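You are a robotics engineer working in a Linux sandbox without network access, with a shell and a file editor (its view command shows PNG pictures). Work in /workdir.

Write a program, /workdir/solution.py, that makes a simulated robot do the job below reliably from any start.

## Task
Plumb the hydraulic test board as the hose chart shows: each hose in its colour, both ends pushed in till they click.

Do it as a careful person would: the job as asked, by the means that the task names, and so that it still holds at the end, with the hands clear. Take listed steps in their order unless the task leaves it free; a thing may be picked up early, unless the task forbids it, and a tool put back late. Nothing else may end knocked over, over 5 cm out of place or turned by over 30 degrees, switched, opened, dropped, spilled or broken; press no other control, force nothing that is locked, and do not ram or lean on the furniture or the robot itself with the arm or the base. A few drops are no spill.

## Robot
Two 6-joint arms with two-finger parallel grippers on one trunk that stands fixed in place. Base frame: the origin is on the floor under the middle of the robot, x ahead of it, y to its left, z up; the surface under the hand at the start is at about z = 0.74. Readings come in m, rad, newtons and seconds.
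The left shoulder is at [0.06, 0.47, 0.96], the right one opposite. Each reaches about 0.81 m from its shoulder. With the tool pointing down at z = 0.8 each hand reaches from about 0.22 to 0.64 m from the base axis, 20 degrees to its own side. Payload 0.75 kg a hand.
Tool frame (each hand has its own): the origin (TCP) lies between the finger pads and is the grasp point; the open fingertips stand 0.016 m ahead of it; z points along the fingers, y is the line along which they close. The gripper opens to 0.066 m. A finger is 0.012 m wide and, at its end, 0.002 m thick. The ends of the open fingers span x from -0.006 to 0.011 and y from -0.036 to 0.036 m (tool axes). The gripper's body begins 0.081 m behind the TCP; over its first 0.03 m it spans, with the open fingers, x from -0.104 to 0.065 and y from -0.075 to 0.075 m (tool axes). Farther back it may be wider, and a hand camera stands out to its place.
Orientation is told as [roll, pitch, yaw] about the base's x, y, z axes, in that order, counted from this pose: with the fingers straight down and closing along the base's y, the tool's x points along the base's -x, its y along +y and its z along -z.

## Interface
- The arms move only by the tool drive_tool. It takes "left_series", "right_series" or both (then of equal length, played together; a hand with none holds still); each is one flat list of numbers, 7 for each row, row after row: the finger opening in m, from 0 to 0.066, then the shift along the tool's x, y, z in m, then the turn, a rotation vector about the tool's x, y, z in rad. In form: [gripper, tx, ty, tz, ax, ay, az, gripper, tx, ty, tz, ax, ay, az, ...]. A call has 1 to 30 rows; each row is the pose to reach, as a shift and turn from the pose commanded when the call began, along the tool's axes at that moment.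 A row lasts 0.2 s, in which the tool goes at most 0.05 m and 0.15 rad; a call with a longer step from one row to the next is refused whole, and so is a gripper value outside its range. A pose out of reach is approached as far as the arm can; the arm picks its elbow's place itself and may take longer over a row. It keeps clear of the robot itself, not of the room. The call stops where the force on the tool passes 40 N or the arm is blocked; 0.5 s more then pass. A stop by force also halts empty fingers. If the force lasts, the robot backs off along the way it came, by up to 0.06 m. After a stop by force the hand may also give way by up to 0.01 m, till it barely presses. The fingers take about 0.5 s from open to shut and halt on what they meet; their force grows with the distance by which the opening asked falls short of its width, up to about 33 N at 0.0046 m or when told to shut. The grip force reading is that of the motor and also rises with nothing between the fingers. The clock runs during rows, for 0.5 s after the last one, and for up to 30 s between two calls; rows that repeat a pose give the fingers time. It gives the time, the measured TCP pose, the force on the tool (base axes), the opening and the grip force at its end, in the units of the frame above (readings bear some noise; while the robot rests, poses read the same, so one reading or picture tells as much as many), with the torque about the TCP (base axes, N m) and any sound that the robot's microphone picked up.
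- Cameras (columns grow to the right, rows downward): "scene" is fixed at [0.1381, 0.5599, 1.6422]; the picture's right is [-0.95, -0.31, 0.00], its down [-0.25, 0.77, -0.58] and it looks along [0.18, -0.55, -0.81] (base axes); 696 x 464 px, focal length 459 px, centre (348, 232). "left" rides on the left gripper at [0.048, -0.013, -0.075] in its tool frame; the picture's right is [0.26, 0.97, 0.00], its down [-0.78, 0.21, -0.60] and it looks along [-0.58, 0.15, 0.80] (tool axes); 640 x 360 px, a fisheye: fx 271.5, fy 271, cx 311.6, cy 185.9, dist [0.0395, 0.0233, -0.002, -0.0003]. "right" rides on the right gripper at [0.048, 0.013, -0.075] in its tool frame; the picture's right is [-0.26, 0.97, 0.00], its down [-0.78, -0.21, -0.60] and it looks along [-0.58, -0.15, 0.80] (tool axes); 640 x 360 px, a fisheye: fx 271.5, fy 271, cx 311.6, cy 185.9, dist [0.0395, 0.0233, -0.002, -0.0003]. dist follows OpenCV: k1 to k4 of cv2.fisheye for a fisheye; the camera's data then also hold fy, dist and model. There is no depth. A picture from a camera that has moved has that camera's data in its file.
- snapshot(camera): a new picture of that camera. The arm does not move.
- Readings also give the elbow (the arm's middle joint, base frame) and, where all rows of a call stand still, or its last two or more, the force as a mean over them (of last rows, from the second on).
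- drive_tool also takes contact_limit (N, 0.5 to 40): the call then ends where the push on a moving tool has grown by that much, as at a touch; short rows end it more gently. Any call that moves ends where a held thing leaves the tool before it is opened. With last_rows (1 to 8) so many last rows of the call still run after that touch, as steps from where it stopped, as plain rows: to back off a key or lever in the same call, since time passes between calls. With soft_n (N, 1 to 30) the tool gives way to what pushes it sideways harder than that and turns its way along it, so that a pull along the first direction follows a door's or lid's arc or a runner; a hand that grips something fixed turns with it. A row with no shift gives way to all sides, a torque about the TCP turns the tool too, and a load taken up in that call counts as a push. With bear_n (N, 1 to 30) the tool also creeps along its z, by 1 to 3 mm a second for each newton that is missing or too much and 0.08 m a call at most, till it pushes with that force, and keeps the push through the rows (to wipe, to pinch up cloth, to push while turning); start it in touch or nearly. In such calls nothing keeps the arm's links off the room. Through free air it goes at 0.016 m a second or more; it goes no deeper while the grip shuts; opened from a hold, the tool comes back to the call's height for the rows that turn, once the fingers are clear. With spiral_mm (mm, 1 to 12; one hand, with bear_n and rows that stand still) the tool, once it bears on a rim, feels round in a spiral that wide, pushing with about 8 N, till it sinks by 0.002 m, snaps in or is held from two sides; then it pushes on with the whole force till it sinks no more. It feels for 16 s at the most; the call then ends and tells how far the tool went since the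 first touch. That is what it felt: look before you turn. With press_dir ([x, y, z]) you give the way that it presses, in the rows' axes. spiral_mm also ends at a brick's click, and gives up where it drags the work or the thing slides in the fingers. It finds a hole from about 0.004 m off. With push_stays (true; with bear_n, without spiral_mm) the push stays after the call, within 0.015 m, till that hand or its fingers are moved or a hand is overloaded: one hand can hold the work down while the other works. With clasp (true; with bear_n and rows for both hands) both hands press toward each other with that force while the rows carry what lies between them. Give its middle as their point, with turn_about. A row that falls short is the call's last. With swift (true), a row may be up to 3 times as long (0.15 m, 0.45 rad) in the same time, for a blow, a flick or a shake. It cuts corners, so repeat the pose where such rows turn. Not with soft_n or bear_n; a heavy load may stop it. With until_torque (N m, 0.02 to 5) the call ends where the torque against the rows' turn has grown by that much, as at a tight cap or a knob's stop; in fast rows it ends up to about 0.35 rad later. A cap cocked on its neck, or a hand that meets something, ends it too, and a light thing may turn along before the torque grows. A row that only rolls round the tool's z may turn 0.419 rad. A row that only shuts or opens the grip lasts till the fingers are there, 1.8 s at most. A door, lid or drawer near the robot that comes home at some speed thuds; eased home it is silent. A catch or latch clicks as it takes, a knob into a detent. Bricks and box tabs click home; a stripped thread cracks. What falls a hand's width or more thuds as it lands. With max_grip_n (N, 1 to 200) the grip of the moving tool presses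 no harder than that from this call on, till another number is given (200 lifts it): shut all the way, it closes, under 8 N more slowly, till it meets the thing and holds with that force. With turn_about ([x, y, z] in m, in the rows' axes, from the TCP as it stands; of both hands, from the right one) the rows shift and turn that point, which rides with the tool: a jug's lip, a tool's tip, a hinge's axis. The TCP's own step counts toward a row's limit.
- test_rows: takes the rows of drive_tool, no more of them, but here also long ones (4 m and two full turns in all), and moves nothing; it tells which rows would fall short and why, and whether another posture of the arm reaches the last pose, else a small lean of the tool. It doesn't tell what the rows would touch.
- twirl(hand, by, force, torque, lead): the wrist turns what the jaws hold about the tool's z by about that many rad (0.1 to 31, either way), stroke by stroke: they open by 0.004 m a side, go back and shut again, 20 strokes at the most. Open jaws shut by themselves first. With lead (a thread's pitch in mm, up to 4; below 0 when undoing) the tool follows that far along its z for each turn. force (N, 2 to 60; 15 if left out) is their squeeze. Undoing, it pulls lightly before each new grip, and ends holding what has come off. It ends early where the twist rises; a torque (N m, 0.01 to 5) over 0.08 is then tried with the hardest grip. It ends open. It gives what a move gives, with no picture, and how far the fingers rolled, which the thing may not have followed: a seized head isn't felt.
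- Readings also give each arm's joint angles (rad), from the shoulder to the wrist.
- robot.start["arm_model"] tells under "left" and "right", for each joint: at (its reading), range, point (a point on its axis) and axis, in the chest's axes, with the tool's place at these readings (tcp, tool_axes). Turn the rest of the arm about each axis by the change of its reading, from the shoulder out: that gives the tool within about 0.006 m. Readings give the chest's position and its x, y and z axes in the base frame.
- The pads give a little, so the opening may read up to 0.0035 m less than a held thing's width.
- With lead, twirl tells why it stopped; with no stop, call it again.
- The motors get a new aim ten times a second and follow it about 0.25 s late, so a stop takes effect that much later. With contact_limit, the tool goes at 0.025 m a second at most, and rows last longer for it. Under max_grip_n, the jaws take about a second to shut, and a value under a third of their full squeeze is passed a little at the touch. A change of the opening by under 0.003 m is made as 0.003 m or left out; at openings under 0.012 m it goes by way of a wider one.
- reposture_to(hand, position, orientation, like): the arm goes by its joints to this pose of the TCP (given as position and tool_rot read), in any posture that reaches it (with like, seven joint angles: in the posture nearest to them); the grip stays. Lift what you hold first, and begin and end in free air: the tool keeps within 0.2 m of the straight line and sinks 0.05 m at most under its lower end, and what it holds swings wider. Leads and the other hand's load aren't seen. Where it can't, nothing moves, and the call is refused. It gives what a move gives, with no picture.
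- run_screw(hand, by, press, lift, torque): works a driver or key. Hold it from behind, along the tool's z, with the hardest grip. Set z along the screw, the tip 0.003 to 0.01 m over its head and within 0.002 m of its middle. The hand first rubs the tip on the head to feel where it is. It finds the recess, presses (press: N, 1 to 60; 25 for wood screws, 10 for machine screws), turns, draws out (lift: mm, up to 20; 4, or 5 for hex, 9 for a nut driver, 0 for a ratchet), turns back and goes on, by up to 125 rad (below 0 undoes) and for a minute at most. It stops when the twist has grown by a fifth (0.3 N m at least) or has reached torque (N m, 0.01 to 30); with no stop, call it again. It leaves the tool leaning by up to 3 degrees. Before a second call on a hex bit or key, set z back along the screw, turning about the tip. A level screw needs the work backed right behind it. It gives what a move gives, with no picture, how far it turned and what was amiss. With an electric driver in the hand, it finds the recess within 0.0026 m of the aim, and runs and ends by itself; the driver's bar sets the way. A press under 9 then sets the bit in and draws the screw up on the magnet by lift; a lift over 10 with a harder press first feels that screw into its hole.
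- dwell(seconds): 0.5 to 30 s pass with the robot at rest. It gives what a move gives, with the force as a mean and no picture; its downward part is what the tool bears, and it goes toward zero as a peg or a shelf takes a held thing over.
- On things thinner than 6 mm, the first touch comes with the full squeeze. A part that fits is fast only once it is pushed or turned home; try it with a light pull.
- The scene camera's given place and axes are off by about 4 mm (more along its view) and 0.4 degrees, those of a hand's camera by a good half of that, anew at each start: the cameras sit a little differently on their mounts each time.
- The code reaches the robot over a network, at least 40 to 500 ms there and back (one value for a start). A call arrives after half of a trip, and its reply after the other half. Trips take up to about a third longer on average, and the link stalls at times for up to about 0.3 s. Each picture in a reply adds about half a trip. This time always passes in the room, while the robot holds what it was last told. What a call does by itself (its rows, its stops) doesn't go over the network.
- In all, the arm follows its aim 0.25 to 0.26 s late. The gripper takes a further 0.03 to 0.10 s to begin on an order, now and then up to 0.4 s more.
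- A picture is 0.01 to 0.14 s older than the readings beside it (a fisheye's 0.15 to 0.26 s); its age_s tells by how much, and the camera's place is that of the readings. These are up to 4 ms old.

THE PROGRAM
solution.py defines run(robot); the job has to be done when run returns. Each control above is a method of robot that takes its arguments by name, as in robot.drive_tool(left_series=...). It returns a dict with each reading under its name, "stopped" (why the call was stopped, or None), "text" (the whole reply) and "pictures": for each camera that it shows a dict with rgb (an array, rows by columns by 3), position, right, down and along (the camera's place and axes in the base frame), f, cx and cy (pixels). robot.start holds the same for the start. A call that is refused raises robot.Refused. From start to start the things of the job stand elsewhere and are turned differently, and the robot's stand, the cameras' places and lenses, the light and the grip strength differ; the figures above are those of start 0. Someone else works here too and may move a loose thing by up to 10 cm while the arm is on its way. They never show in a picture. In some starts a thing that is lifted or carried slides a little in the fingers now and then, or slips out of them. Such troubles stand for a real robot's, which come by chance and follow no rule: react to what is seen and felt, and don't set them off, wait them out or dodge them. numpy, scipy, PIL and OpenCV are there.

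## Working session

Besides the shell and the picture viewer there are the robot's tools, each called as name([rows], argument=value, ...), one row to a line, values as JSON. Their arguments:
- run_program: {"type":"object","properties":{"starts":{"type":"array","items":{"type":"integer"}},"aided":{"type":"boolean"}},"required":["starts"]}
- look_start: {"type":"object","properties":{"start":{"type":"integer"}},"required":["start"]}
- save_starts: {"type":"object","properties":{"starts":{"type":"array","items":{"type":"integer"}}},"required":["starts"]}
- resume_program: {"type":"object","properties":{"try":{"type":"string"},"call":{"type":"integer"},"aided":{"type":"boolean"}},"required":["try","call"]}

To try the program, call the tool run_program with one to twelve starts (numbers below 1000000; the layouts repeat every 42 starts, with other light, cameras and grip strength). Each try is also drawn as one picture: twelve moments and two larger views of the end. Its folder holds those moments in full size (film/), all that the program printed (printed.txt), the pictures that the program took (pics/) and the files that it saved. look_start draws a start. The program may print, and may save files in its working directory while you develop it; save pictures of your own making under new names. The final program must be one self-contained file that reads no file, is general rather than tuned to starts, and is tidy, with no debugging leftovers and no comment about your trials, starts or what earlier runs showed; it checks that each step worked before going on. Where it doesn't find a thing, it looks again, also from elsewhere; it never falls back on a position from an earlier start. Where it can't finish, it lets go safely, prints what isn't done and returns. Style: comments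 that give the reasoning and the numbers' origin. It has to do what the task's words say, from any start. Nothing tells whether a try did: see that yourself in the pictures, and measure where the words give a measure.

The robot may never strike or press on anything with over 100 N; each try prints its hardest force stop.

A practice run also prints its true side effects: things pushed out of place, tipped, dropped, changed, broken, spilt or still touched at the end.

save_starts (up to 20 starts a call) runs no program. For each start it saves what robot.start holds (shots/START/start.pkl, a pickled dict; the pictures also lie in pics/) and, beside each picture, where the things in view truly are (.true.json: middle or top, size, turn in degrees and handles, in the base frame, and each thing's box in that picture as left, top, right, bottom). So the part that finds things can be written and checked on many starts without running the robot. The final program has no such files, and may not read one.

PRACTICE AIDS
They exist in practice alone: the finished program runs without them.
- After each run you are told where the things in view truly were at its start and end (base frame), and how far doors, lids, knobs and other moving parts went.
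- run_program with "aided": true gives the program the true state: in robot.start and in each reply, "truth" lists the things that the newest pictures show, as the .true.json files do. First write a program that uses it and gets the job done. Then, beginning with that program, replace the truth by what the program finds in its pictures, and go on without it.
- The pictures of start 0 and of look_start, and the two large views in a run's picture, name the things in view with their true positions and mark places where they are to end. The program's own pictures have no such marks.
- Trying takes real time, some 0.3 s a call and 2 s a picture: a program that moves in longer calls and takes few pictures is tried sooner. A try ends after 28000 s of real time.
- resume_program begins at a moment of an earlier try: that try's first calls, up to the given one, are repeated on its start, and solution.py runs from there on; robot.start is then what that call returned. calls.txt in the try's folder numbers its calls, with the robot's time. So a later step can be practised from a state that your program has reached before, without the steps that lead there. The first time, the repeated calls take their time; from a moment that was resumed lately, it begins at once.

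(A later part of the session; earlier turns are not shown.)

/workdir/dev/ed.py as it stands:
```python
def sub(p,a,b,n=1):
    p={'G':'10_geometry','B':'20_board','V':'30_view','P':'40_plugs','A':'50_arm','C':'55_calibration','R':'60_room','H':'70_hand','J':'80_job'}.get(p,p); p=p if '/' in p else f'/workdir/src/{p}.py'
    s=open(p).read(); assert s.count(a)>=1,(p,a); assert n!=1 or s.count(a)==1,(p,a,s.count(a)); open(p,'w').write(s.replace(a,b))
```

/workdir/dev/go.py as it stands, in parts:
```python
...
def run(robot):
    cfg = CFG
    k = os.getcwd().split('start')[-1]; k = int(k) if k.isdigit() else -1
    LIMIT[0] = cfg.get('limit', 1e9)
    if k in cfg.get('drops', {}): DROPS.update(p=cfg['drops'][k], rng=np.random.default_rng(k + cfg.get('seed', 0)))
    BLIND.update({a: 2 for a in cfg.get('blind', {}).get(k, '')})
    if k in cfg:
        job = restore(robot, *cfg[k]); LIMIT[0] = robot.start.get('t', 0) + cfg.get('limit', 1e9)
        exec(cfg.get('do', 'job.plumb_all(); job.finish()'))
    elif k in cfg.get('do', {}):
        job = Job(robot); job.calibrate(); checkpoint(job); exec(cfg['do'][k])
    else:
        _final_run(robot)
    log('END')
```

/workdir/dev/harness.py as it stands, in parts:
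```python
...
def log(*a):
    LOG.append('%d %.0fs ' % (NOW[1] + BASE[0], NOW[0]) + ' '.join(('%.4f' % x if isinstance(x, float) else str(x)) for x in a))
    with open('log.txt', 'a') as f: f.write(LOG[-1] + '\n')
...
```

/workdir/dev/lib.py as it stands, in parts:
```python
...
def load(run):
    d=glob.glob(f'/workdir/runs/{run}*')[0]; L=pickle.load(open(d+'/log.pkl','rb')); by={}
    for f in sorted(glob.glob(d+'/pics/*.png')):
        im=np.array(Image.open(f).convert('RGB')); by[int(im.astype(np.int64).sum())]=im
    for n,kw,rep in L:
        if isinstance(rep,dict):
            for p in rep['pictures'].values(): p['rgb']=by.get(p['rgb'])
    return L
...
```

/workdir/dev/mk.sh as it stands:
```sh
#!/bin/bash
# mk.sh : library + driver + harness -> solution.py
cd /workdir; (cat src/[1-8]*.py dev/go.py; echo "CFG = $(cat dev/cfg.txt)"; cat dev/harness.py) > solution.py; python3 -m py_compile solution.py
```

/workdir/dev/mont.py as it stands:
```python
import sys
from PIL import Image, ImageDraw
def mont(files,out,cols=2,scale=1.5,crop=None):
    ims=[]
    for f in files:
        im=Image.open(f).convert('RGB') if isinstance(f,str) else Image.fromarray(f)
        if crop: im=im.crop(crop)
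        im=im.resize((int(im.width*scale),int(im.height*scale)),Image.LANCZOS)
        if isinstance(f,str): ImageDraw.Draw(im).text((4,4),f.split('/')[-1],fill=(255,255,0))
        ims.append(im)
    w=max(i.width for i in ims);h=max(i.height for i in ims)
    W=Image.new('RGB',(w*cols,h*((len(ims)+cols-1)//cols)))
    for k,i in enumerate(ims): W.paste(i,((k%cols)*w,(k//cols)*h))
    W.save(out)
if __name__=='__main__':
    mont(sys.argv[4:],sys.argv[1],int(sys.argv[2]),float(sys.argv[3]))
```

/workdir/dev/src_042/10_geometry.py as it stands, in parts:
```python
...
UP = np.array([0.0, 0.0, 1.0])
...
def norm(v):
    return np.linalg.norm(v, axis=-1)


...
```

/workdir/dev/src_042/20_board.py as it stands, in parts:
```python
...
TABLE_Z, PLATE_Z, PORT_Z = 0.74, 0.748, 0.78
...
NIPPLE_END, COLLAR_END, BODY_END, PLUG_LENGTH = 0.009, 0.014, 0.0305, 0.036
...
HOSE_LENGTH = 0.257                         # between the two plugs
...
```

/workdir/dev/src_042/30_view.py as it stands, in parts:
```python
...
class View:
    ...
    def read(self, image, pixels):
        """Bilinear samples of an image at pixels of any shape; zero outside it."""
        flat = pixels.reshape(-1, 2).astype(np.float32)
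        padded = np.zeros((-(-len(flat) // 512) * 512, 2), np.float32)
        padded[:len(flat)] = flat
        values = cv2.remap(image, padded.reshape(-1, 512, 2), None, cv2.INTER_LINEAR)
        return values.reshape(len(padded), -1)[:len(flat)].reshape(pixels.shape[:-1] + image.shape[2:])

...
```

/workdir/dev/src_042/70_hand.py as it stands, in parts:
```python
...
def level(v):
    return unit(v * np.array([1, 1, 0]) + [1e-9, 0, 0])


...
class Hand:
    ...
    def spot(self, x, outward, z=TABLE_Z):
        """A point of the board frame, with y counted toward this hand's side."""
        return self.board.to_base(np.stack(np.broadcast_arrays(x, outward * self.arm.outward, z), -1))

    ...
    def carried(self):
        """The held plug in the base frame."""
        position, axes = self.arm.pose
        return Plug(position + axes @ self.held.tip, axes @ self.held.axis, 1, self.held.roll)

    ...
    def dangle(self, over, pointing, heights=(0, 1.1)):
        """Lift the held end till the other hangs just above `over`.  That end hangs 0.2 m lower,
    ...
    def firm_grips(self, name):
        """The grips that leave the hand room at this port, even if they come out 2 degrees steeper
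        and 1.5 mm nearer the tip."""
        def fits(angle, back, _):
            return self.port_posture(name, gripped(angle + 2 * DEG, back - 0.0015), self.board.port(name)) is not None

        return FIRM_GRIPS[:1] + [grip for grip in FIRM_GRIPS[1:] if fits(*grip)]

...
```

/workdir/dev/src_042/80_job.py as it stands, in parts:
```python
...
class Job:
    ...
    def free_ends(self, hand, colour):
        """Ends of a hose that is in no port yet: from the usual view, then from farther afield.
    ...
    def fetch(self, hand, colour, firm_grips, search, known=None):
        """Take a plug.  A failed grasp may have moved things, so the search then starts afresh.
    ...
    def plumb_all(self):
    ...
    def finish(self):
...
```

View /workdir/v/a.png

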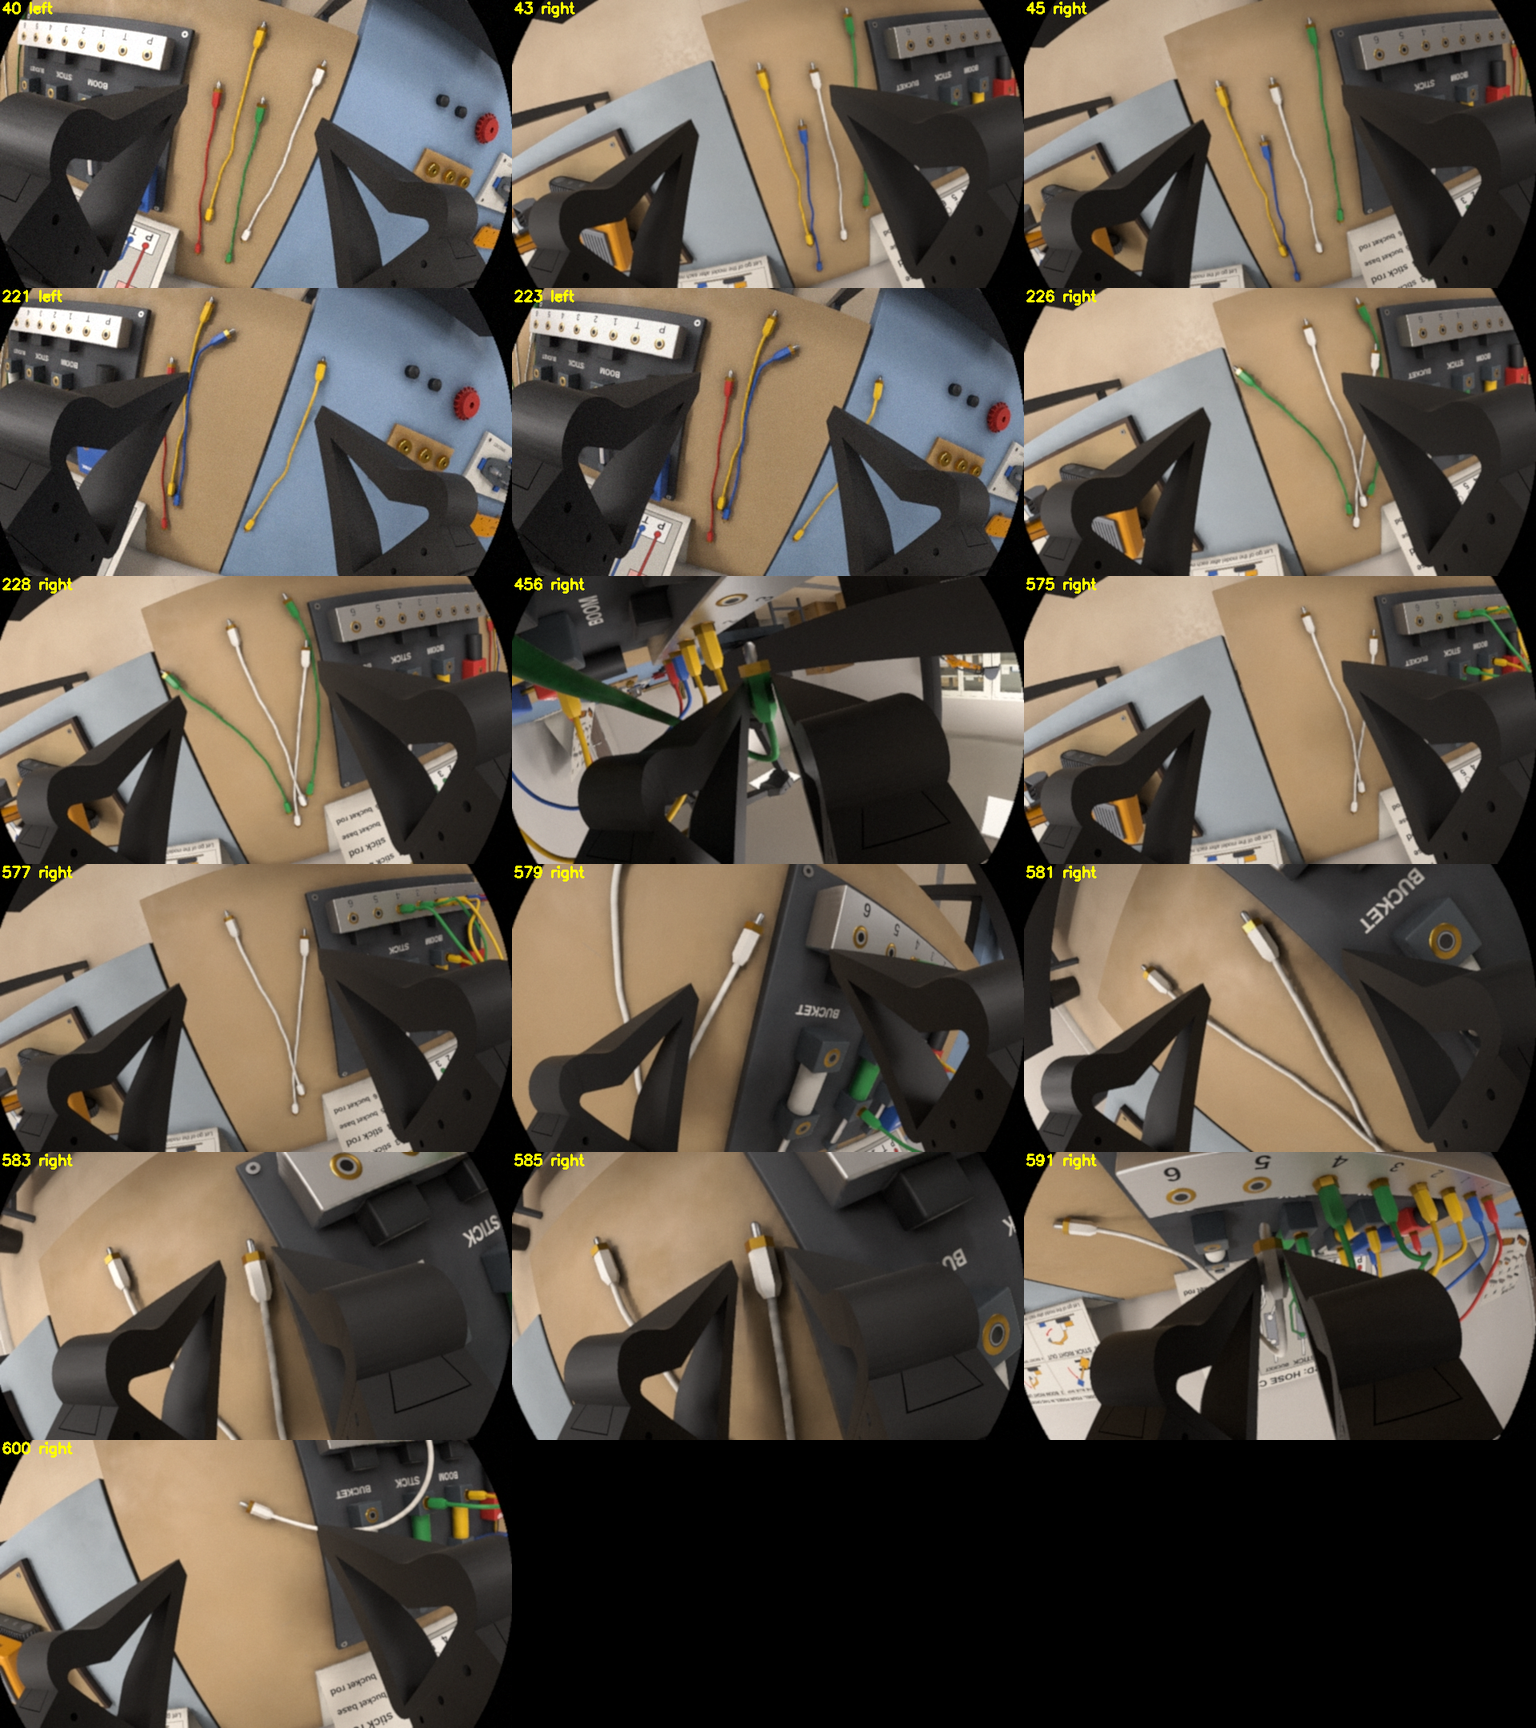

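```bash
cd /workdir/dev; sed -n '/== receive green/,/== plug yellow 2/p' ../runs/044_start85/log.txt | grep -E 'dangle|laid|picked|==|near ends.*mid' | cut -c1-200; ls ../runs/044_start85/film | head -20; python - <<'E'
from lib import *
L=load('044_start85'); last={}
for k,(n,kw,rep) in enumerate(L[:232]):
    if isinstance(rep,dict) and rep.get('truth') and rep['pictures']:
        s=' '.join('%s%s'%(t['name'][0],np.round(t['centre'],3)[:3].tolist()) for t in rep['truth'] if t['name'].endswith('end') and t['name'][0] in 'gb')
        if s!=last.get(0): print(k,list(rep['pictures']),s)
        last[0]=s
E
```

```text
111 220s == receive green right
126 244s   picked mid [ 0.3469 -0.0133  0.7847] az -88 dip 3 s 0.65 [true [-4.9 -0.7  1.3] dip 2] miss [-0.7  3.1 -0.9] theta 89.8 back 27.1 n 2.9 y 2.6 w 0.0122
129 253s   dangle mid [ 0.6414 -0.3993  0.9656] az -180 dip 45 s 1.00 [ 0.17  0.36  1.53 -0.25  0.49  0.34]
133 259s   laid mid [ 0.4245 -0.3959  0.7461] az -180 dip -0 s 1.00 [0.2  0.5  1.98 0.   0.67 0.19]
134 262s == give blue right
138 266s  near ends blue ['mid [ 0.4382 -0.3376  0.7456] az 175 dip 2 s 0.64', 'mid [ 0.4382 -0.3374  0.7455] az 176 dip 1 s 0.63']
147 280s   picked mid [ 0.4387 -0.3371  0.7456] az 175 dip 1 s 0.68 [true [-4.7  0.1  0.4] dip 0] miss [ 0.3 -0.1 -0.8] theta 89.4 back 23.1 n 3.3 y -0.5 w 0.0122
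149 285s   dangle mid [ 0.3476 -0.177   0.9585] az 90 dip 20 s 1.00 [ 0.89  0.37  1.38 -0.21  1.65  2.47]
153 292s   laid mid [0.3495 0.0241 0.7861] az 90 dip -0 s 1.00 [1.03 0.95 0.91 0.01 1.27 2.6 ]
154 297s == receive blue left
167 314s   picked mid [0.349  0.0236 0.7848] az 95 dip 4 s 0.65 [true [-4.  -0.6  1.2] dip 0] miss [-0.4  0.7 -2.1] theta -89.5 back 23.5 n -2.2 y 0.1 w 0.0122
169 321s   dangle mid [0.5433 0.2786 0.9662] az -180 dip 46 s 1.00 [-0.29  0.15  1.91 -0.76  0.33 -2.62]
174 338s   laid mid [0.3245 0.2741 0.7461] az -180 dip -0 s 1.00 [-0.62  0.41  2.17 -0.01  0.58  2.53]
176 346s == give white left
180 350s  near ends white ['mid [0.317  0.3133 0.7463] az 179 dip 0 s 0.70', 'mid [0.317  0.3132 0.7461] az -180 dip 0 s 0.73']
191 368s   picked mid [0.317  0.3138 0.7444] az 180 dip 1 s 0.78  miss [ 1.8  1.3 -1.6] theta -90.2 back 22.4 n -2.3 y -0.8 w 0.0122
193 374s   dangle mid [0.3478 0.1868 0.96  ] az -90 dip 20 s 1.00 [-0.88  0.36  1.41  0.22  1.65  0.68]
197 380s   laid mid [ 0.3495 -0.0159  0.7861] az -90 dip 0 s 1.00 [-1.03  0.93  0.95  0.    1.26  0.54]
198 386s == receive white right
211 408s   picked mid [ 0.3488 -0.0156  0.7852] az -89 dip 6 s 0.58  miss [ 1.2  0.7 -0.8] theta 89.8 back 23.4 n 3.0 y -1.8 w 0.0122
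213 415s   dangle mid [ 0.5261 -0.3186  0.9629] az 180 dip 20 s 1.00 [ 0.37  0.27  1.54 -0.14  1.02  0.42]
217 422s   laid mid [ 0.3245 -0.3159  0.7461] az -180 dip -0 s 1.00 [0.52 0.36 2.26 0.   0.53 0.52]
222 428s  near ends blue ['mid [0.325  0.2514 0.7454] az 135 dip 1 s 0.62', 'mid [0.3244 0.252  0.746 ] az 135 dip 1 s 0.72']
222 428s  near ends red ['mid [0.3862 0.1914 0.7462] az -170 dip 0 s 0.64', 'mid [0.3861 0.1911 0.7467] az -172 dip 2 s 0.72']
222 428s  near ends yellow ['mid [0.2951 0.2216 0.7465] az 174 dip 0 s 0.70', 'mid [0.3269 0.3862 0.7438] az -173 dip -1 s 0.65', 'mid [0.5195 0.2274 0.7458] az 165 dip -0 s 0.39', 'mid [0.3328 0.2225
227 435s  near ends green ['mid [ 0.3096 -0.2348  0.7457] az -165 dip 0 s 0.73', 'mid [ 0.3543 -0.4107  0.746 ] az -151 dip 0 s 0.49', 'mid [ 0.3095 -0.2345  0.7456] az -164 dip -0 s 0.73', 'mid [ 0.3
227 435s  near ends white ['mid [ 0.375  -0.2306  0.7463] az 163 dip 0 s 0.69', 'mid [ 0.3232 -0.3155  0.7465] az -180 dip 1 s 0.64', 'mid [ 0.3748 -0.2306  0.7461] az 162 dip 0 s 0.67', 'mid [ 0.3234
228 437s == passes []
228 437s == plug yellow 2 anchor None
00_0s.png
01_63s.png
02_101s.png
03_165s.png
04_238s.png
05_386s.png
06_528s.png
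07_767s.png
08_897s.png
09_1111s.png
10_1306s.png
11_1587s.png
0 ['scene', 'right', 'left'] b[0.434, -0.337, 0.746] b[0.726, -0.36, 0.746] g[0.385, 0.253, 0.746] g[0.676, 0.28, 0.746]
114 ['right'] b[0.434, -0.337, 0.746] b[0.726, -0.36, 0.746] g[0.342, -0.014, 0.786] g[0.301, 0.269, 0.747]
137 ['right'] b[0.434, -0.337, 0.746] b[0.726, -0.361, 0.746] g[0.423, -0.394, 0.748] g[0.709, -0.343, 0.746]
157 ['left'] b[0.345, 0.023, 0.786] b[0.377, -0.263, 0.748] g[0.35, -0.411, 0.748] g[0.616, -0.31, 0.746]
179 ['left'] b[0.321, 0.273, 0.748] b[0.602, 0.235, 0.746] g[0.35, -0.411, 0.748] g[0.616, -0.31, 0.746]
201 ['right'] b[0.318, 0.262, 0.746] b[0.605, 0.235, 0.746] g[0.35, -0.411, 0.748] g[0.616, -0.31, 0.746]
221 ['left'] b[0.321, 0.252, 0.746] b[0.603, 0.236, 0.746] g[0.35, -0.411, 0.748] g[0.616, -0.31, 0.746]
```

```bash
cd /workdir/dev; cat > p1.py <<'E'
import re,glob,sys,pickle,numpy as np
np.set_printoptions(precision=3,suppress=True,linewidth=200)
f=lambda s:np.array(s.split(),float)
for d in sorted(glob.glob('/workdir/runs/04[1-9]*')):
    if int(d.split('/')[-1][:3])<int(sys.argv[1]): continue
    T=open(d+'/log.txt').read(); L=pickle.load(open(d+'/log.pkl','rb'))
    B=f(re.search(r'right \[.*?\] \[(.*?)\]',T).group(1))
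    for b in re.split(r'\n\d+ \d+s == ',T):
        if not b.startswith('receive') or 'laid' not in b or 'dangle' not in b: continue
        col,side=b.split('\n')[0].split()[1:3]; out=1 if side=='left' else -1
        dg=re.search(r'dangle mid \[(.*?)\] az (\S+) dip (\S+)',b); ld=re.search(r'(\d+) \d+s   laid mid \[(.*?)\]',b); th=re.search(r'theta (\S+)',b).group(1)
        k=int(ld.group(1)); laid=f(ld.group(2))
        for n,kw,rep in L[k+1:]:
            if isinstance(rep,dict) and rep.get('pictures'):
                E=[np.array(t['centre']) for t in rep.get('truth',[]) if t['name']==col+' hose end']
                i=[j for j,e in enumerate(E) if np.linalg.norm(e[:2]-laid[:2])<0.04]
                if i and len(E)%2==0:
                    e,t=E[i[0]],E[i[0]^1]
                    print(d[-11:],col[0],side[0],'Bx %.2f'%B[0],'laid',(laid-B)[:2]*[1,out],'dangle',((f(dg.group(1))-laid)*[1,out,1]),dg.group(2),dg.group(3),'th',th,'plug err',(e-laid)[:2]*[1,out],'tail',(t-laid)[:2]*[1,out],'R' if 'REFUSED' in b else '')
                break
E
python p1.py 41
```

```text
041_start42 y l Bx 0.30 laid [-0.03  0.42] dangle [0.203 0.001 0.217] -180 20 th 89.8 plug err [ 0.    -0.002] tail [ 0.29  -0.029] 
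041_start42 b l Bx 0.30 laid [-0.03  0.36] dangle [0.203 0.002 0.215] -179 20 th 88.0 plug err [ 0.    -0.004] tail [ 0.291 -0.028] 
041_start43 y l Bx 0.35 laid [-0.03  0.42] dangle [ 0.228 -0.001  0.226] -179 65 th -90.8 plug err [ 0.002 -0.   ] tail [ 0.287 -0.014] R
041_start43 b l Bx 0.35 laid [-0.03  0.36] dangle [ 0.229 -0.     0.226] -180 65 th -89.5 plug err [0.    0.001] tail [ 0.286 -0.021] R
041_start44 y l Bx 0.30 laid [-0.027  0.42 ] dangle [0.205 0.001 0.216] 180 20 th 89.6 plug err [-0.005  0.004] tail [0.28  0.062] 
041_start44 b l Bx 0.30 laid [-0.027  0.36 ] dangle [ 0.202 -0.001  0.216] 179 20 th 88.5 plug err [-0.005  0.001] tail [ 0.284 -0.041] 
041_start45 y l Bx 0.36 laid [-0.025  0.42 ] dangle [ 0.23  -0.003  0.23 ] -179 65 th -90.4 plug err [-0.004  0.002] tail [ 0.282 -0.013] R
041_start45 b l Bx 0.36 laid [-0.026  0.36 ] dangle [ 0.228 -0.003  0.224] -180 65 th -89.9 plug err [-0.004  0.001] tail [0.276 0.063] R
041_start46 y l Bx 0.35 laid [-0.032  0.42 ] dangle [0.202 0.005 0.218] -180 20 th 90.1 plug err [ 0.006 -0.004] tail [0.286 0.073] 
041_start46 b l Bx 0.35 laid [-0.032  0.36 ] dangle [0.201 0.002 0.215] -179 20 th 89.4 plug err [ 0.005 -0.003] tail [ 0.298 -0.01 ] 
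041_start46 g r Bx 0.35 laid [0.072 0.36 ] dangle [0.217 0.    0.219] 179 45 th 90.6 plug err [ 0.003 -0.   ] tail [ 0.293 -0.021] 
041_start47 y l Bx 0.30 laid [-0.011  0.42 ] dangle [ 0.201 -0.001  0.216] -180 20 th 94.5 plug err [0.    0.001] tail [0.29  0.038] 
041_start47 b l Bx 0.30 laid [-0.031  0.36 ] dangle [0.2   0.002 0.216] -179 20 th 90.6 plug err [ 0.001 -0.001] tail [ 0.291 -0.036] 
041_start52 y l Bx 0.30 laid [-0.037  0.419] dangle [0.202 0.003 0.216] -179 20 th 70.2 plug err [ 0.002 -0.006] tail [ 0.291 -0.038] 
041_start52 b l Bx 0.30 laid [-0.036  0.359] dangle [0.203 0.003 0.214] -179 20 th 90.0 plug err [ 0.    -0.011] tail [ 0.291 -0.009] 
041_start53 y l Bx 0.30 laid [-0.034  0.42 ] dangle [0.202 0.001 0.217] -180 20 th 92.0 plug err [ 0.001 -0.001] tail [0.289 0.039] 
041_start53 b l Bx 0.30 laid [-0.033  0.36 ] dangle [0.203 0.003 0.217] -179 20 th 87.5 plug err [ 0.001 -0.003] tail [0.292 0.008] 
041_start57 y l Bx 0.30 laid [-0.026  0.42 ] dangle [ 0.203 -0.001  0.217] 180 20 th 91.1 plug err [-0.005  0.001] tail [0.284 0.034] 
041_start57 b l Bx 0.30 laid [-0.026  0.36 ] dangle [ 0.201 -0.001  0.216] 179 20 th 89.8 plug err [-0.004  0.001] tail [0.28  0.059] 
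041_start61 y l Bx 0.30 laid [-0.025  0.42 ] dangle [ 0.204 -0.     0.216] -180 20 th 89.8 plug err [-0.007  0.004] tail [ 0.275 -0.062] 
041_start61 b l Bx 0.30 laid [-0.026  0.36 ] dangle [ 0.204 -0.001  0.216] 180 20 th 89.6 plug err [-0.005  0.005] tail [ 0.277 -0.068] 
44_start102 y l Bx 0.30 laid [-0.028  0.42 ] dangle [0.204 0.    0.216] 180 20 th 92.4 plug err [-0.006  0.002] tail [0.282 0.046] 
44_start102 g r Bx 0.30 laid [0.068 0.36 ] dangle [ 0.217 -0.     0.221] 179 45 th 89.8 plug err [-0.    -0.003] tail [ 0.291 -0.019] 
44_start102 b l Bx 0.30 laid [-0.028  0.32 ] dangle [0.203 0.    0.216] 180 20 th 89.4 plug err [-0.005  0.001] tail [ 0.286 -0.015] 
44_start103 y l Bx 0.30 laid [-0.025  0.42 ] dangle [ 0.202 -0.002  0.218] 179 20 th 91.7 plug err [-0.006  0.002] tail [ 0.276 -0.065] 
44_start103 g r Bx 0.30 laid [0.066 0.361] dangle [ 0.222 -0.022  0.222] 159 45 th 69.8 plug err [ 0.003 -0.004] tail [ 0.293 -0.01 ] 
44_start103 b l Bx 0.30 laid [-0.026  0.36 ] dangle [0.202 0.001 0.217] 180 20 th 89.1 plug err [-0.007  0.001] tail [0.284 0.028] 
044_start84 y l Bx 0.30 laid [-0.03  0.42] dangle [ 0.204 -0.     0.216] 180 20 th 89.8 plug err [ 0.003 -0.002] tail [ 0.292 -0.034] 
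044_start84 g r Bx 0.30 laid [0.07 0.36] dangle [0.22  0.    0.221] -180 45 th 90.0 plug err [0.003 0.003] tail [0.293 0.021] 
044_start84 b l Bx 0.30 laid [-0.03  0.31] dangle [ 0.204 -0.001  0.215] 180 20 th 88.9 plug err [ 0.003 -0.003] tail [ 0.284 -0.078] 
044_start85 y l Bx 0.35 laid [-0.03  0.42] dangle [0.228 0.003 0.224] -180 65 th -89.8 plug err [-0.002  0.002] tail [ 0.284 -0.013] R
044_start85 g r Bx 0.35 laid [0.07 0.36] dangle [0.217 0.003 0.22 ] -180 45 th 89.8 plug err [-0.002 -0.002] tail [ 0.284 -0.053] 
044_start85 b l Bx 0.35 laid [-0.03  0.31] dangle [0.219 0.005 0.22 ] -180 46 th -89.5 plug err [-0.004 -0.001] tail [ 0.277 -0.039] 
044_start86 y l Bx 0.30 laid [-0.027  0.42 ] dangle [ 0.203 -0.002  0.215] 179 20 th 90.9 plug err [-0.006  0.   ] tail [ 0.275 -0.048] 
044_start86 b l Bx 0.30 laid [-0.028  0.31 ] dangle [ 0.202 -0.001  0.215] 180 20 th 88.5 plug err [-0.005 -0.002] tail [ 0.288 -0.01 ] 
044_start88 y l Bx 0.34 laid [-0.031  0.42 ] dangle [ 0.204 -0.001  0.218] -180 20 th 88.8 plug err [ 0.008 -0.001] tail [ 0.298 -0.031] 
044_start88 b l Bx 0.34 laid [-0.031  0.31 ] dangle [0.202 0.001 0.217] 180 20 th 90.6 plug err [ 0.007 -0.002] tail [0.297 0.033] 
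044_start89 y l Bx 0.30 laid [-0.011  0.42 ] dangle [0.203 0.001 0.215] 180 20 th 92.7 plug err [-0.002  0.   ] tail [ 0.284 -0.034] 
044_start89 g r Bx 0.30 laid [-0.029  0.32 ] dangle [0.202 0.002 0.218] 180 20 th 90.3 plug err [-0.002 -0.001] tail [ 0.289 -0.017] 
044_start89 b l Bx 0.30 laid [-0.031  0.36 ] dangle [ 0.202 -0.003  0.21 ] -180 19 th 90.9 plug err [-0.002 -0.015] tail [0.289 0.001] 
044_start90 y l Bx 0.35 laid [-0.036  0.42 ] dangle [0.204 0.003 0.217] -179 20 th 93.4 plug err [ 0.005 -0.003] tail [0.289 0.056] 
044_start90 g r Bx 0.35 laid [-0.026  0.32 ] dangle [ 0.202 -0.002  0.218] -179 20 th 90.5 plug err [-0.007  0.002] tail [ 0.282 -0.028] 
044_start90 b l Bx 0.35 laid [-0.034  0.28 ] dangle [0.202 0.002 0.215] -179 20 th 90.6 plug err [ 0.    -0.001] tail [ 0.26  -0.063] 
044_start92 y l Bx 0.35 laid [-0.031  0.42 ] dangle [0.229 0.002 0.225] -179 65 th -90.3 plug err [ 0.002 -0.001] tail [ 0.288 -0.007] R
044_start92 b l Bx 0.35 laid [-0.031  0.31 ] dangle [0.203 0.002 0.216] -179 20 th -88.7 plug err [-0.007 -0.005] tail [0.248 0.016] 
044_start93 y l Bx 0.30 laid [-0.026  0.42 ] dangle [ 0.202 -0.002  0.218] 180 20 th 90.8 plug err [-0.002  0.001] tail [0.285 0.048] 
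044_start93 g r Bx 0.30 laid [0.067 0.361] dangle [0.217 0.005 0.224] 179 45 th 90.2 plug err [ 0.008 -0.003] tail [ 0.299 -0.015] 
044_start93 b l Bx 0.30 laid [-0.027  0.32 ] dangle [ 0.202 -0.005  0.215] 179 20 th 90.1 plug err [0.    0.001] tail [ 0.29  -0.035] 
044_start95 y l Bx 0.30 laid [-0.034  0.42 ] dangle [0.203 0.002 0.217] -179 20 th 90.0 plug err [ 0.003 -0.003] tail [ 0.294 -0.024] 
044_start95 g r Bx 0.30 laid [0.073 0.359] dangle [0.218 0.001 0.223] -180 45 th 89.5 plug err [-0.004  0.002] tail [ 0.287 -0.003] 
044_start95 b l Bx 0.30 laid [-0.033  0.3  ] dangle [0.203 0.002 0.215] -179 20 th 89.5 plug err [ 0.    -0.004] tail [ 0.291 -0.031] 
044_start97 y l Bx 0.30 laid [-0.032  0.42 ] dangle [0.202 0.002 0.216] -180 20 th 92.2 plug err [-0.003  0.   ] tail [ 0.276 -0.051] 
044_start97 g r Bx 0.30 laid [-0.029  0.32 ] dangle [ 0.202 -0.     0.216] -180 20 th 89.4 plug err [-0.004 -0.001] tail [0.288 0.008] 
044_start97 b l Bx 0.30 laid [-0.031  0.31 ] dangle [0.203 0.002 0.215] -179 20 th 90.5 plug err [-0.003  0.   ] tail [0.288 0.021] 
```

```bash
cd /workdir/dev; cat > e2.py <<'E'
from ed import sub
sub('H','''    def place_for(self, middles, directions, cost):''','''    def peel(self):
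        """Lift a free hose toward its far end, and well above the others.  Drawn away lengthwise,
        it would drag along any hose that lies across it, even over the table's edge."""
        plug = self.carried()
        tail = plug.middle - (HOSE_LENGTH + PLUG_LENGTH) * level(plug.axis)
        return self.dangle(tail * [1, 1, 0] + (TABLE_Z + 0.04) * UP, plug.axis)

    def place_for(self, middles, directions, cost):''')
E
python e2.py; cat > exp.py <<'E'
code='''
def watch(col,n):
    for i in range(n):
        rep=robot.snapshot(camera='scene'); log('W %.2f'%rep['t'],[t['centre'] for t in rep['truth'] if t['name']==col+' hose end'])
h=job.hands[0]; job.fetch(h,'red',h.firm_grips('P'),lambda: job.free_ends(h,'red')); watch('red',1)
h.peel(); watch('red',8)
h.dangle(h.spot(0.03,0.3,0.75),h.carried().axis); watch('red',22)
for s in (2,3,5):
    robot.dwell(seconds=s); watch('red',5)
'''
open('cfg.txt','w').write(repr({'limit':2600,'do':{126:code,127:code}}))
E
python exp.py; bash mk.sh
```

```text
(no output)
```

run_program(starts=[126,127], aided=true)

```text
start 126: the program ran to its end; ended at 78 s after 36 calls; force stops 0; side effects: none; picture: runs/045_start126/film.png
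truly, at the start (base frame, m): red hose middle [0.395, 0.22, 0.743]; red hose end middle [0.249, 0.219, 0.746], turned -89.0 degrees; red hose end middle [0.542, 0.225, 0.746], turned -89.0 degrees; blue hose middle [0.412, -0.287, 0.743]; blue hose end middle [0.265, -0.282, 0.746], turned -91.0 degrees; blue hose end middle [0.558, -0.289, 0.746], turned -91.0 degrees; yellow hose middle [0.399, 0.265, 0.743]; yellow hose end middle [0.253, 0.259, 0.746], turned -88.0 degrees; yellow hose end middle [0.545, 0.267, 0.746], turned -88.0 degrees; yellow hose middle [0.416, -0.337, 0.743]; yellow hose end middle [0.27, -0.341, 0.746], turned -89.0 degrees; yellow hose end middle [0.562, -0.337, 0.746], turned -89.0 degrees; green hose middle [0.461, 0.29, 0.743]; green hose end middle [0.315, 0.306, 0.746], turned -95.0 degrees; green hose end middle [0.606, 0.278, 0.746], turned -95.0 degrees; green hose middle [0.379, -0.196, 0.743]
truly, at the end (base frame, m): red hose middle [0.395, 0.22, 0.743]; red hose end middle [0.249, 0.219, 0.746], turned -89.0 degrees; red hose end middle [0.542, 0.225, 0.746], turned -89.0 degrees; blue hose middle [0.412, -0.287, 0.743]; blue hose end middle [0.265, -0.282, 0.746], turned -91.0 degrees; blue hose end middle [0.558, -0.289, 0.746], turned -91.0 degrees; yellow hose middle [0.399, 0.265, 0.743]; yellow hose end middle [0.253, 0.259, 0.746], turned -88.0 degrees; yellow hose end middle [0.545, 0.267, 0.746], turned -88.0 degrees; yellow hose middle [0.416, -0.337, 0.743]; yellow hose end middle [0.27, -0.341, 0.746], turned -89.0 degrees; yellow hose end middle [0.562, -0.337, 0.746], turned -89.0 degrees; green hose middle [0.461, 0.29, 0.743]; green hose end middle [0.315, 0.306, 0.746], turned -95.0 degrees; green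 hose end middle [0.606, 0.278, 0.746], turned -95.0 degrees; green hose middle [0.379, -0.196, 0.743]
Traceback (most recent call last):
  File "solution.py", line 1991, in run
    try: _inner_run(r)
         ~~~~~~~~~~^^^
  File "solution.py", line 1954, in run
    job = Job(robot); job.calibrate(); checkpoint(job); exec(cfg['do'][k])
                                                        ~~~~^^^^^^^^^^^^^^
  File "<string>", line 5, in <module>
  File "solution.py", line 1755, in fetch
    for plug in itertools.chain([known] if known and not tried else [], search()):
                                                                        ~~~~~~^^
  File "<string>", line 5, in <lambda>
NameError: name 'job' is not defined. Did you mean: 'Job'?

start 127: the program ran to its end; ended at 85 s after 36 calls; force stops 0; side effects: none; picture: runs/045_start127/film.png
truly, at the start (base frame, m): red hose middle [0.528, 0.202, 0.743]; red hose end middle [0.382, 0.191, 0.746], turned -85.0 degrees; red hose end middle [0.673, 0.217, 0.746], turned -85.0 degrees; blue hose middle [0.58, -0.351, 0.743]; blue hose end middle [0.434, -0.337, 0.746], turned -95.0 degrees; blue hose end middle [0.726, -0.361, 0.746], turned -95.0 degrees; yellow hose middle [0.436, 0.225, 0.743]; yellow hose end middle [0.29, 0.224, 0.746], turned -90.0 degrees; yellow hose end middle [0.583, 0.222, 0.746], turned -90.0 degrees; yellow hose middle [0.492, -0.367, 0.743]; yellow hose end middle [0.346, -0.37, 0.746], turned -89.0 degrees; yellow hose end middle [0.639, -0.367, 0.746], turned -89.0 degrees; green hose middle [0.531, 0.265, 0.743]; green hose end middle [0.385, 0.253, 0.746], turned -85.0 degrees; green hose end middle [0.677, 0.279, 0.746], turned -85.0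 degrees; green hose middle [0.448, -0.246, 0.743]
truly, at the end (base frame, m): red hose middle [0.528, 0.202, 0.743]; red hose end middle [0.382, 0.191, 0.746], turned -85.0 degrees; red hose end middle [0.673, 0.217, 0.746], turned -85.0 degrees; blue hose middle [0.58, -0.351, 0.743]; blue hose end middle [0.434, -0.337, 0.746], turned -95.0 degrees; blue hose end middle [0.726, -0.361, 0.746], turned -95.0 degrees; yellow hose middle [0.436, 0.225, 0.743]; yellow hose end middle [0.29, 0.224, 0.746], turned -90.0 degrees; yellow hose end middle [0.583, 0.222, 0.746], turned -90.0 degrees; yellow hose middle [0.492, -0.367, 0.743]; yellow hose end middle [0.346, -0.37, 0.746], turned -89.0 degrees; yellow hose end middle [0.639, -0.367, 0.746], turned -89.0 degrees; green hose middle [0.531, 0.265, 0.743]; green hose end middle [0.385, 0.253, 0.746], turned -85.0 degrees; green hose end middle [0.677, 0.279, 0.746], turned -85.0 degrees; green hose middle [0.448, -0.246, 0.743]
Traceback (most recent call last):
  File "solution.py", line 1991, in run
    try: _inner_run(r)
         ~~~~~~~~~~^^^
  File "solution.py", line 1954, in run
    job = Job(robot); job.calibrate(); checkpoint(job); exec(cfg['do'][k])
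                                                        ~~~~^^^^^^^^^^^^^^
  File "<string>", line 5, in <module>
  File "solution.py", line 1755, in fetch
    for plug in itertools.chain([known] if known and not tried else [], search()):
                                                                        ~~~~~~^^
  File "<string>", line 5, in <lambda>
NameError: name 'job' is not defined. Did you mean: 'Job'?
```

```bash
cd /workdir/runs; for d in $(ls -d */ | tail -2); do echo $d; tail -n +7 $d/log.txt | cut -c1-130; done
```

```text
045_start126/
    try: _inner_run(r)
         ~~~~~~~~~~^^^
  File "solution.py", line 1954, in run
    job = Job(robot); job.calibrate(); checkpoint(job); exec(cfg['do'][k])
                                                        ~~~~^^^^^^^^^^^^^^
  File "<string>", line 5, in <module>
  File "solution.py", line 1755, in fetch
    for plug in itertools.chain([known] if known and not tried else [], search()):
                                                                        ~~~~~~^^
  File "<string>", line 5, in <lambda>
NameError: name 'job' is not defined. Did you mean: 'Job'?

36 78s real 125 cpu 4
045_start127/
    try: _inner_run(r)
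         ~~~~~~~~~~^^^
  File "solution.py", line 1954, in run
    job = Job(robot); job.calibrate(); checkpoint(job); exec(cfg['do'][k])
                                                        ~~~~^^^^^^^^^^^^^^
  File "<string>", line 5, in <module>
  File "solution.py", line 1755, in fetch
    for plug in itertools.chain([known] if known and not tried else [], search()):
                                                                        ~~~~~~^^
  File "<string>", line 5, in <lambda>
NameError: name 'job' is not defined. Did you mean: 'Job'?

36 85s real 129 cpu 4
```

```bash
cd /workdir/dev; python - <<'E'
from ed import sub
sub('/workdir/dev/go.py',"exec(cfg['do'][k])","exec(cfg['do'][k], {**globals(), **locals()})")
sub('/workdir/dev/go.py',"exec(cfg.get('do', 'job.plumb_all(); job.finish()'))","exec(cfg.get('do', 'job.plumb_all(); job.finish()'), {**globals(), **locals()})")
E
bash mk.sh
```

```text
(no output)
```

run_program(starts=[127], aided=true)

```text
start 127: the program ran to its end; ended at 108 s after 51 calls; force stops 0; side effects: hose red a is still touched; picture: runs/046_start127/film.png
truly, at the start (base frame, m): red hose middle [0.528, 0.202, 0.743]; red hose end middle [0.382, 0.191, 0.746], turned -85.0 degrees; red hose end middle [0.673, 0.217, 0.746], turned -85.0 degrees; blue hose middle [0.58, -0.351, 0.743]; blue hose end middle [0.434, -0.337, 0.746], turned -95.0 degrees; blue hose end middle [0.726, -0.361, 0.746], turned -95.0 degrees; yellow hose middle [0.436, 0.225, 0.743]; yellow hose end middle [0.29, 0.224, 0.746], turned -90.0 degrees; yellow hose end middle [0.583, 0.222, 0.746], turned -90.0 degrees; yellow hose middle [0.492, -0.367, 0.743]; yellow hose end middle [0.346, -0.37, 0.746],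 turned -89.0 degrees; yellow hose end middle [0.639, -0.367, 0.746], turned -89.0 degrees; green hose middle [0.531, 0.265, 0.743]; green hose end middle [0.385, 0.253, 0.746], turned -85.0 degrees; green hose end middle [0.677, 0.279, 0.746], turned -85.0 degrees; green hose middle [0.448, -0.246, 0.743]
truly, at the end (base frame, m): red hose middle [0.525, 0.204, 0.752]; red hose end middle [0.38, 0.194, 0.77], turned -86.0 degrees; red hose end middle [0.67, 0.216, 0.746], turned -86.0 degrees; blue hose middle [0.58, -0.351, 0.743]; blue hose end middle [0.434, -0.337, 0.746], turned -95.0 degrees; blue hose end middle [0.726, -0.361, 0.746], turned -95.0 degrees; yellow hose middle [0.436, 0.225, 0.743]; yellow hose end middle [0.29, 0.224, 0.746], turned -90.0 degrees; yellow hose end middle [0.583, 0.222, 0.746], turned -90.0 degrees; yellow hose middle [0.492, -0.367, 0.743]; yellow hose end middle [0.346, -0.37, 0.746], turned -89.0 degrees; yellow hose end middle [0.639, -0.367, 0.746], turned -89.0 degrees; green hose middle [0.531, 0.265, 0.743]; green hose end middle [0.385, 0.253, 0.746], turned -85.0 degrees; green hose end middle [0.677, 0.279, 0.746], turned -85.0 degrees; green hose middle [0.448, -0.246, 0.743]
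Traceback (most recent call last):
  File "solution.py", line 1991, in run
    try: _inner_run(r)
         ~~~~~~~~~~^^^
  File "solution.py", line 1954, in run
    job = Job(robot); job.calibrate(); checkpoint(job); exec(cfg['do'][k], {**globals(), **locals()})
                                                        ~~~~^^^^^^^^^^^^^^^^^^^^^^^^^^^^^^^^^^^^^^^^^
  File "<string>", line 5, in <module>
  File "<string>", line 4, in watch
KeyError: 't'
```

```bash
cd /workdir/runs; for d in $(ls -d */ | tail -1); do echo $d; tail -n +7 $d/log.txt | cut -c1-130; done
```

```text
046_start127/
46 101s   above mid [0.3865 0.1914 0.745 ] az -175 dip 1 s 0.83 now 0.81 firm [52. 24.  0.  0.  0.] 0.0240 [-0.52  0.98  1.17 -0.3
49 106s   picked mid [0.3865 0.1914 0.7449] az -175 dip 0 s 0.84 [true [-4.5 -0.4  1.1] dip 0] miss [ 0.2 -1.1  0.8] theta 52.0 ba
51 107s Traceback (most recent call last):
  File "solution.py", line 1991, in run
    try: _inner_run(r)
         ~~~~~~~~~~^^^
  File "solution.py", line 1954, in run
    job = Job(robot); job.calibrate(); checkpoint(job); exec(cfg['do'][k], {**globals(), **locals()})
                                                        ~~~~^^^^^^^^^^^^^^^^^^^^^^^^^^^^^^^^^^^^^^^^^
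  File "<string>", line 5, in <module>
  File "<string>", line 4, in watch
KeyError: 't'

51 107s real 160 cpu 6
```

```bash
cd /workdir/dev; python - <<'E'
import pickle
L=pickle.load(open('../runs/046_start127/log.pkl','rb')); r=L[-1][2]; print(r.keys(), r['text'][:300], {k:v for k,v in r['pictures']['scene'].items()})
E
sed -i "s/'W %.2f'%rep\['t'\]/'W'/" exp.py; python exp.py; bash mk.sh
```

```text
dict_keys(['stopped', 'text', 'taken', 'truth', 'pictures']) taken {'position': array([0.1877, 0.139 , 1.8067]), 'right': array([-0.7765, -0.6301,  0.    ]), 'down': array([-0.5921,  0.7297, -0.342 ]), 'along': array([ 0.2155, -0.2656, -0.9397]), 'f': 416.3, 'cx': 348.0, 'cy': 232.0, 'age_s': 0.102, 'rgb': 115011008}
```

run_program(starts=[127], aided=true)

```text
start 127: the program ran to its end; ended at 146 s after 103 calls; force stops 0; side effects: hose red a is still touched; picture: runs/047_start127/film.png
truly, at the start (base frame, m): red hose middle [0.528, 0.202, 0.743]; red hose end middle [0.382, 0.191, 0.746], turned -85.0 degrees; red hose end middle [0.673, 0.217, 0.746], turned -85.0 degrees; blue hose middle [0.58, -0.351, 0.743]; blue hose end middle [0.434, -0.337, 0.746], turned -95.0 degrees; blue hose end middle [0.726, -0.361, 0.746], turned -95.0 degrees; yellow hose middle [0.436, 0.225, 0.743]; yellow hose end middle [0.29, 0.224, 0.746], turned -90.0 degrees; yellow hose end middle [0.583, 0.222, 0.746], turned -90.0 degrees; yellow hose middle [0.492, -0.367, 0.743]; yellow hose end middle [0.346, -0.37, 0.746], turned -89.0 degrees; yellow hose end middle [0.639, -0.367, 0.746], turned -89.0 degrees; green hose middle [0.531, 0.265, 0.743]; green hose end middle [0.385, 0.253, 0.746], turned -85.0 degrees; green hose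 end middle [0.677, 0.279, 0.746], turned -85.0 degrees; green hose middle [0.448, -0.246, 0.743]
truly, at the end (base frame, m): red hose middle [0.35, 0.257, 0.883]; red hose end middle [0.28, 0.256, 0.977], turned -75.0 degrees; blue hose middle [0.58, -0.351, 0.743]; blue hose end middle [0.434, -0.337, 0.746], turned -95.0 degrees; blue hose end middle [0.726, -0.361, 0.746], turned -95.0 degrees; yellow hose middle [0.436, 0.225, 0.743]; yellow hose end middle [0.29, 0.224, 0.746], turned -91.0 degrees; yellow hose end middle [0.583, 0.222, 0.746], turned -90.0 degrees; yellow hose middle [0.492, -0.367, 0.743]; yellow hose end middle [0.346, -0.37, 0.746], turned -89.0 degrees; yellow hose end middle [0.639, -0.367, 0.746], turned -89.0 degrees; green hose middle [0.53, 0.265, 0.743]; green hose end middle [0.385, 0.254, 0.746], turned -84.0 degrees; green hose end middle [0.676, 0.279, 0.746], turned -85.0 degrees; green hose middle [0.448, -0.246, 0.743]; green hose end middle [0.302, -0.236, 0.746], turned -93.0 degrees
```

```bash
cd /workdir/runs; for d in $(ls -d */ | tail -1); do echo $d; tail -n +8 $d/log.txt | cut -c1-100; tail -n 62 $d/calls.txt | cut -c1-40 | tr '\n' ';'; done
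```

```text
047_start127/
51 109s   picked mid [0.3865 0.1913 0.7443] az -175 dip 0 s 0.83 [true [-4.5 -0.3  1.7] dip 0] miss 
53 110s W [[0.38, 0.192, 0.767], [0.67, 0.216, 0.746]]
54 114s   dangle mid [0.603  0.2134 1.0112] az -175 dip 65 s 1.00 [-0.54  0.63  0.81  0.28  1.32 -0.
55 114s W [[0.596, 0.213, 1.013]]
56 114s W [[0.597, 0.213, 1.013]]
57 114s W [[0.597, 0.213, 1.013]]
58 114s W [[0.597, 0.213, 1.013]]
59 114s W [[0.597, 0.213, 1.013]]
60 114s W [[0.597, 0.213, 1.013]]
61 114s W [[0.597, 0.213, 1.013]]
62 114s W [[0.597, 0.213, 1.013]]
63 121s   dangle mid [0.2866 0.2551 0.9742] az -175 dip 20 s 1.00 [-0.61  0.05  1.79 -0.2   1.54 -0.
64 121s W [[0.282, 0.255, 0.976]]
65 121s W [[0.282, 0.255, 0.976]]
66 121s W [[0.282, 0.255, 0.976]]
67 121s W [[0.282, 0.255, 0.976]]
68 121s W [[0.281, 0.255, 0.976]]
69 121s W [[0.281, 0.255, 0.976]]
70 121s W [[0.281, 0.255, 0.976]]
71 121s W [[0.281, 0.255, 0.976]]
72 121s W [[0.281, 0.255, 0.976]]
73 121s W [[0.281, 0.255, 0.976]]
74 121s W [[0.281, 0.255, 0.976]]
75 121s W [[0.281, 0.255, 0.976]]
76 121s W [[0.281, 0.255, 0.976]]
77 121s W [[0.281, 0.255, 0.976]]
78 121s W [[0.281, 0.255, 0.976]]
79 121s W [[0.281, 0.255, 0.976]]
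80 121s W [[0.281, 0.255, 0.976]]
81 121s W [[0.281, 0.255, 0.976]]
82 121s W [[0.281, 0.255, 0.976]]
83 121s W [[0.281, 0.255, 0.976]]
84 121s W [[0.281, 0.255, 0.976]]
85 121s W [[0.281, 0.255, 0.976]]
87 131s W [[0.28, 0.255, 0.976]]
88 131s W [[0.28, 0.255, 0.976]]
89 131s W [[0.28, 0.255, 0.976]]
90 131s W [[0.28, 0.255, 0.976]]
91 131s W [[0.28, 0.255, 0.976]]
93 137s W [[0.28, 0.256, 0.976]]
94 137s W [[0.28, 0.256, 0.976]]
95 137s W [[0.28, 0.256, 0.976]]
96 137s W [[0.28, 0.256, 0.976]]
97 137s W [[0.28, 0.256, 0.976]]
99 144s W [[0.28, 0.256, 0.977]]
100 144s W [[0.28, 0.256, 0.977]]
101 144s W [[0.28, 0.256, 0.977]]
102 144s W [[0.28, 0.256, 0.977]]
103 144s W [[0.28, 0.256, 0.977]]
103 144s END
103 144s real 286 cpu 7
42 93.7 s snapshot;43 97.9 s drive_tool;44 98.1 s snapshot;45 101.5 s drive_tool;46 101.7 s snapshot;47 104.3 s drive_tool;48 105.4 s drive_tool;49 107.2 s drive_tool;50 107.4 s snapshot;51 108.8 s drive_tool;52 110.1 s drive_tool;53 110.3 s snapshot;54 114.3 s drive_tool;55 114.6 s snapshot;56 114.9 s snapshot;57 115.2 s snapshot;58 115.6 s snapshot;59 115.9 s snapshot;60 116.2 s snapshot;61 116.6 s snapshot;62 116.9 s snapshot;63 120.9 s drive_tool;64 121.1 s snapshot;65 121.5 s snapshot;66 121.8 s snapshot;67 122.2 s snapshot;68 122.5 s snapshot;69 122.9 s snapshot;70 123.2 s snapshot;71 123.5 s snapshot;72 123.9 s snapshot;73 124.2 s snapshot;74 124.6 s snapshot;75 124.9 s snapshot;76 125.3 s snapshot;77 125.7 s snapshot;78 126.0 s snapshot;79 126.3 s snapshot;80 126.7 s snapshot;81 127.0 s snapshot;82 127.3 s snapshot;83 127.7 s snapshot;84 128.0 s snapshot;85 128.3 s snapshot;86 131.1 s dwell;87 131.4 s snapshot;88 131.7 s snapshot;89 132.1 s snapshot;90 132.4 s snapshot;91 132.7 s snapshot;92 136.6 s dwell;93 136.8 s snapshot;94 137.1 s snapshot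;95 137.5 s snapshot;96 137.8 s snapshot;97 138.1 s snapshot;98 143.9 s dwell;99 144.2 s snapshot;100 144.5 s snapshot;101 144.8 s snapshot;102 145.2 s snapshot;103 145.5 s snapshot;
```

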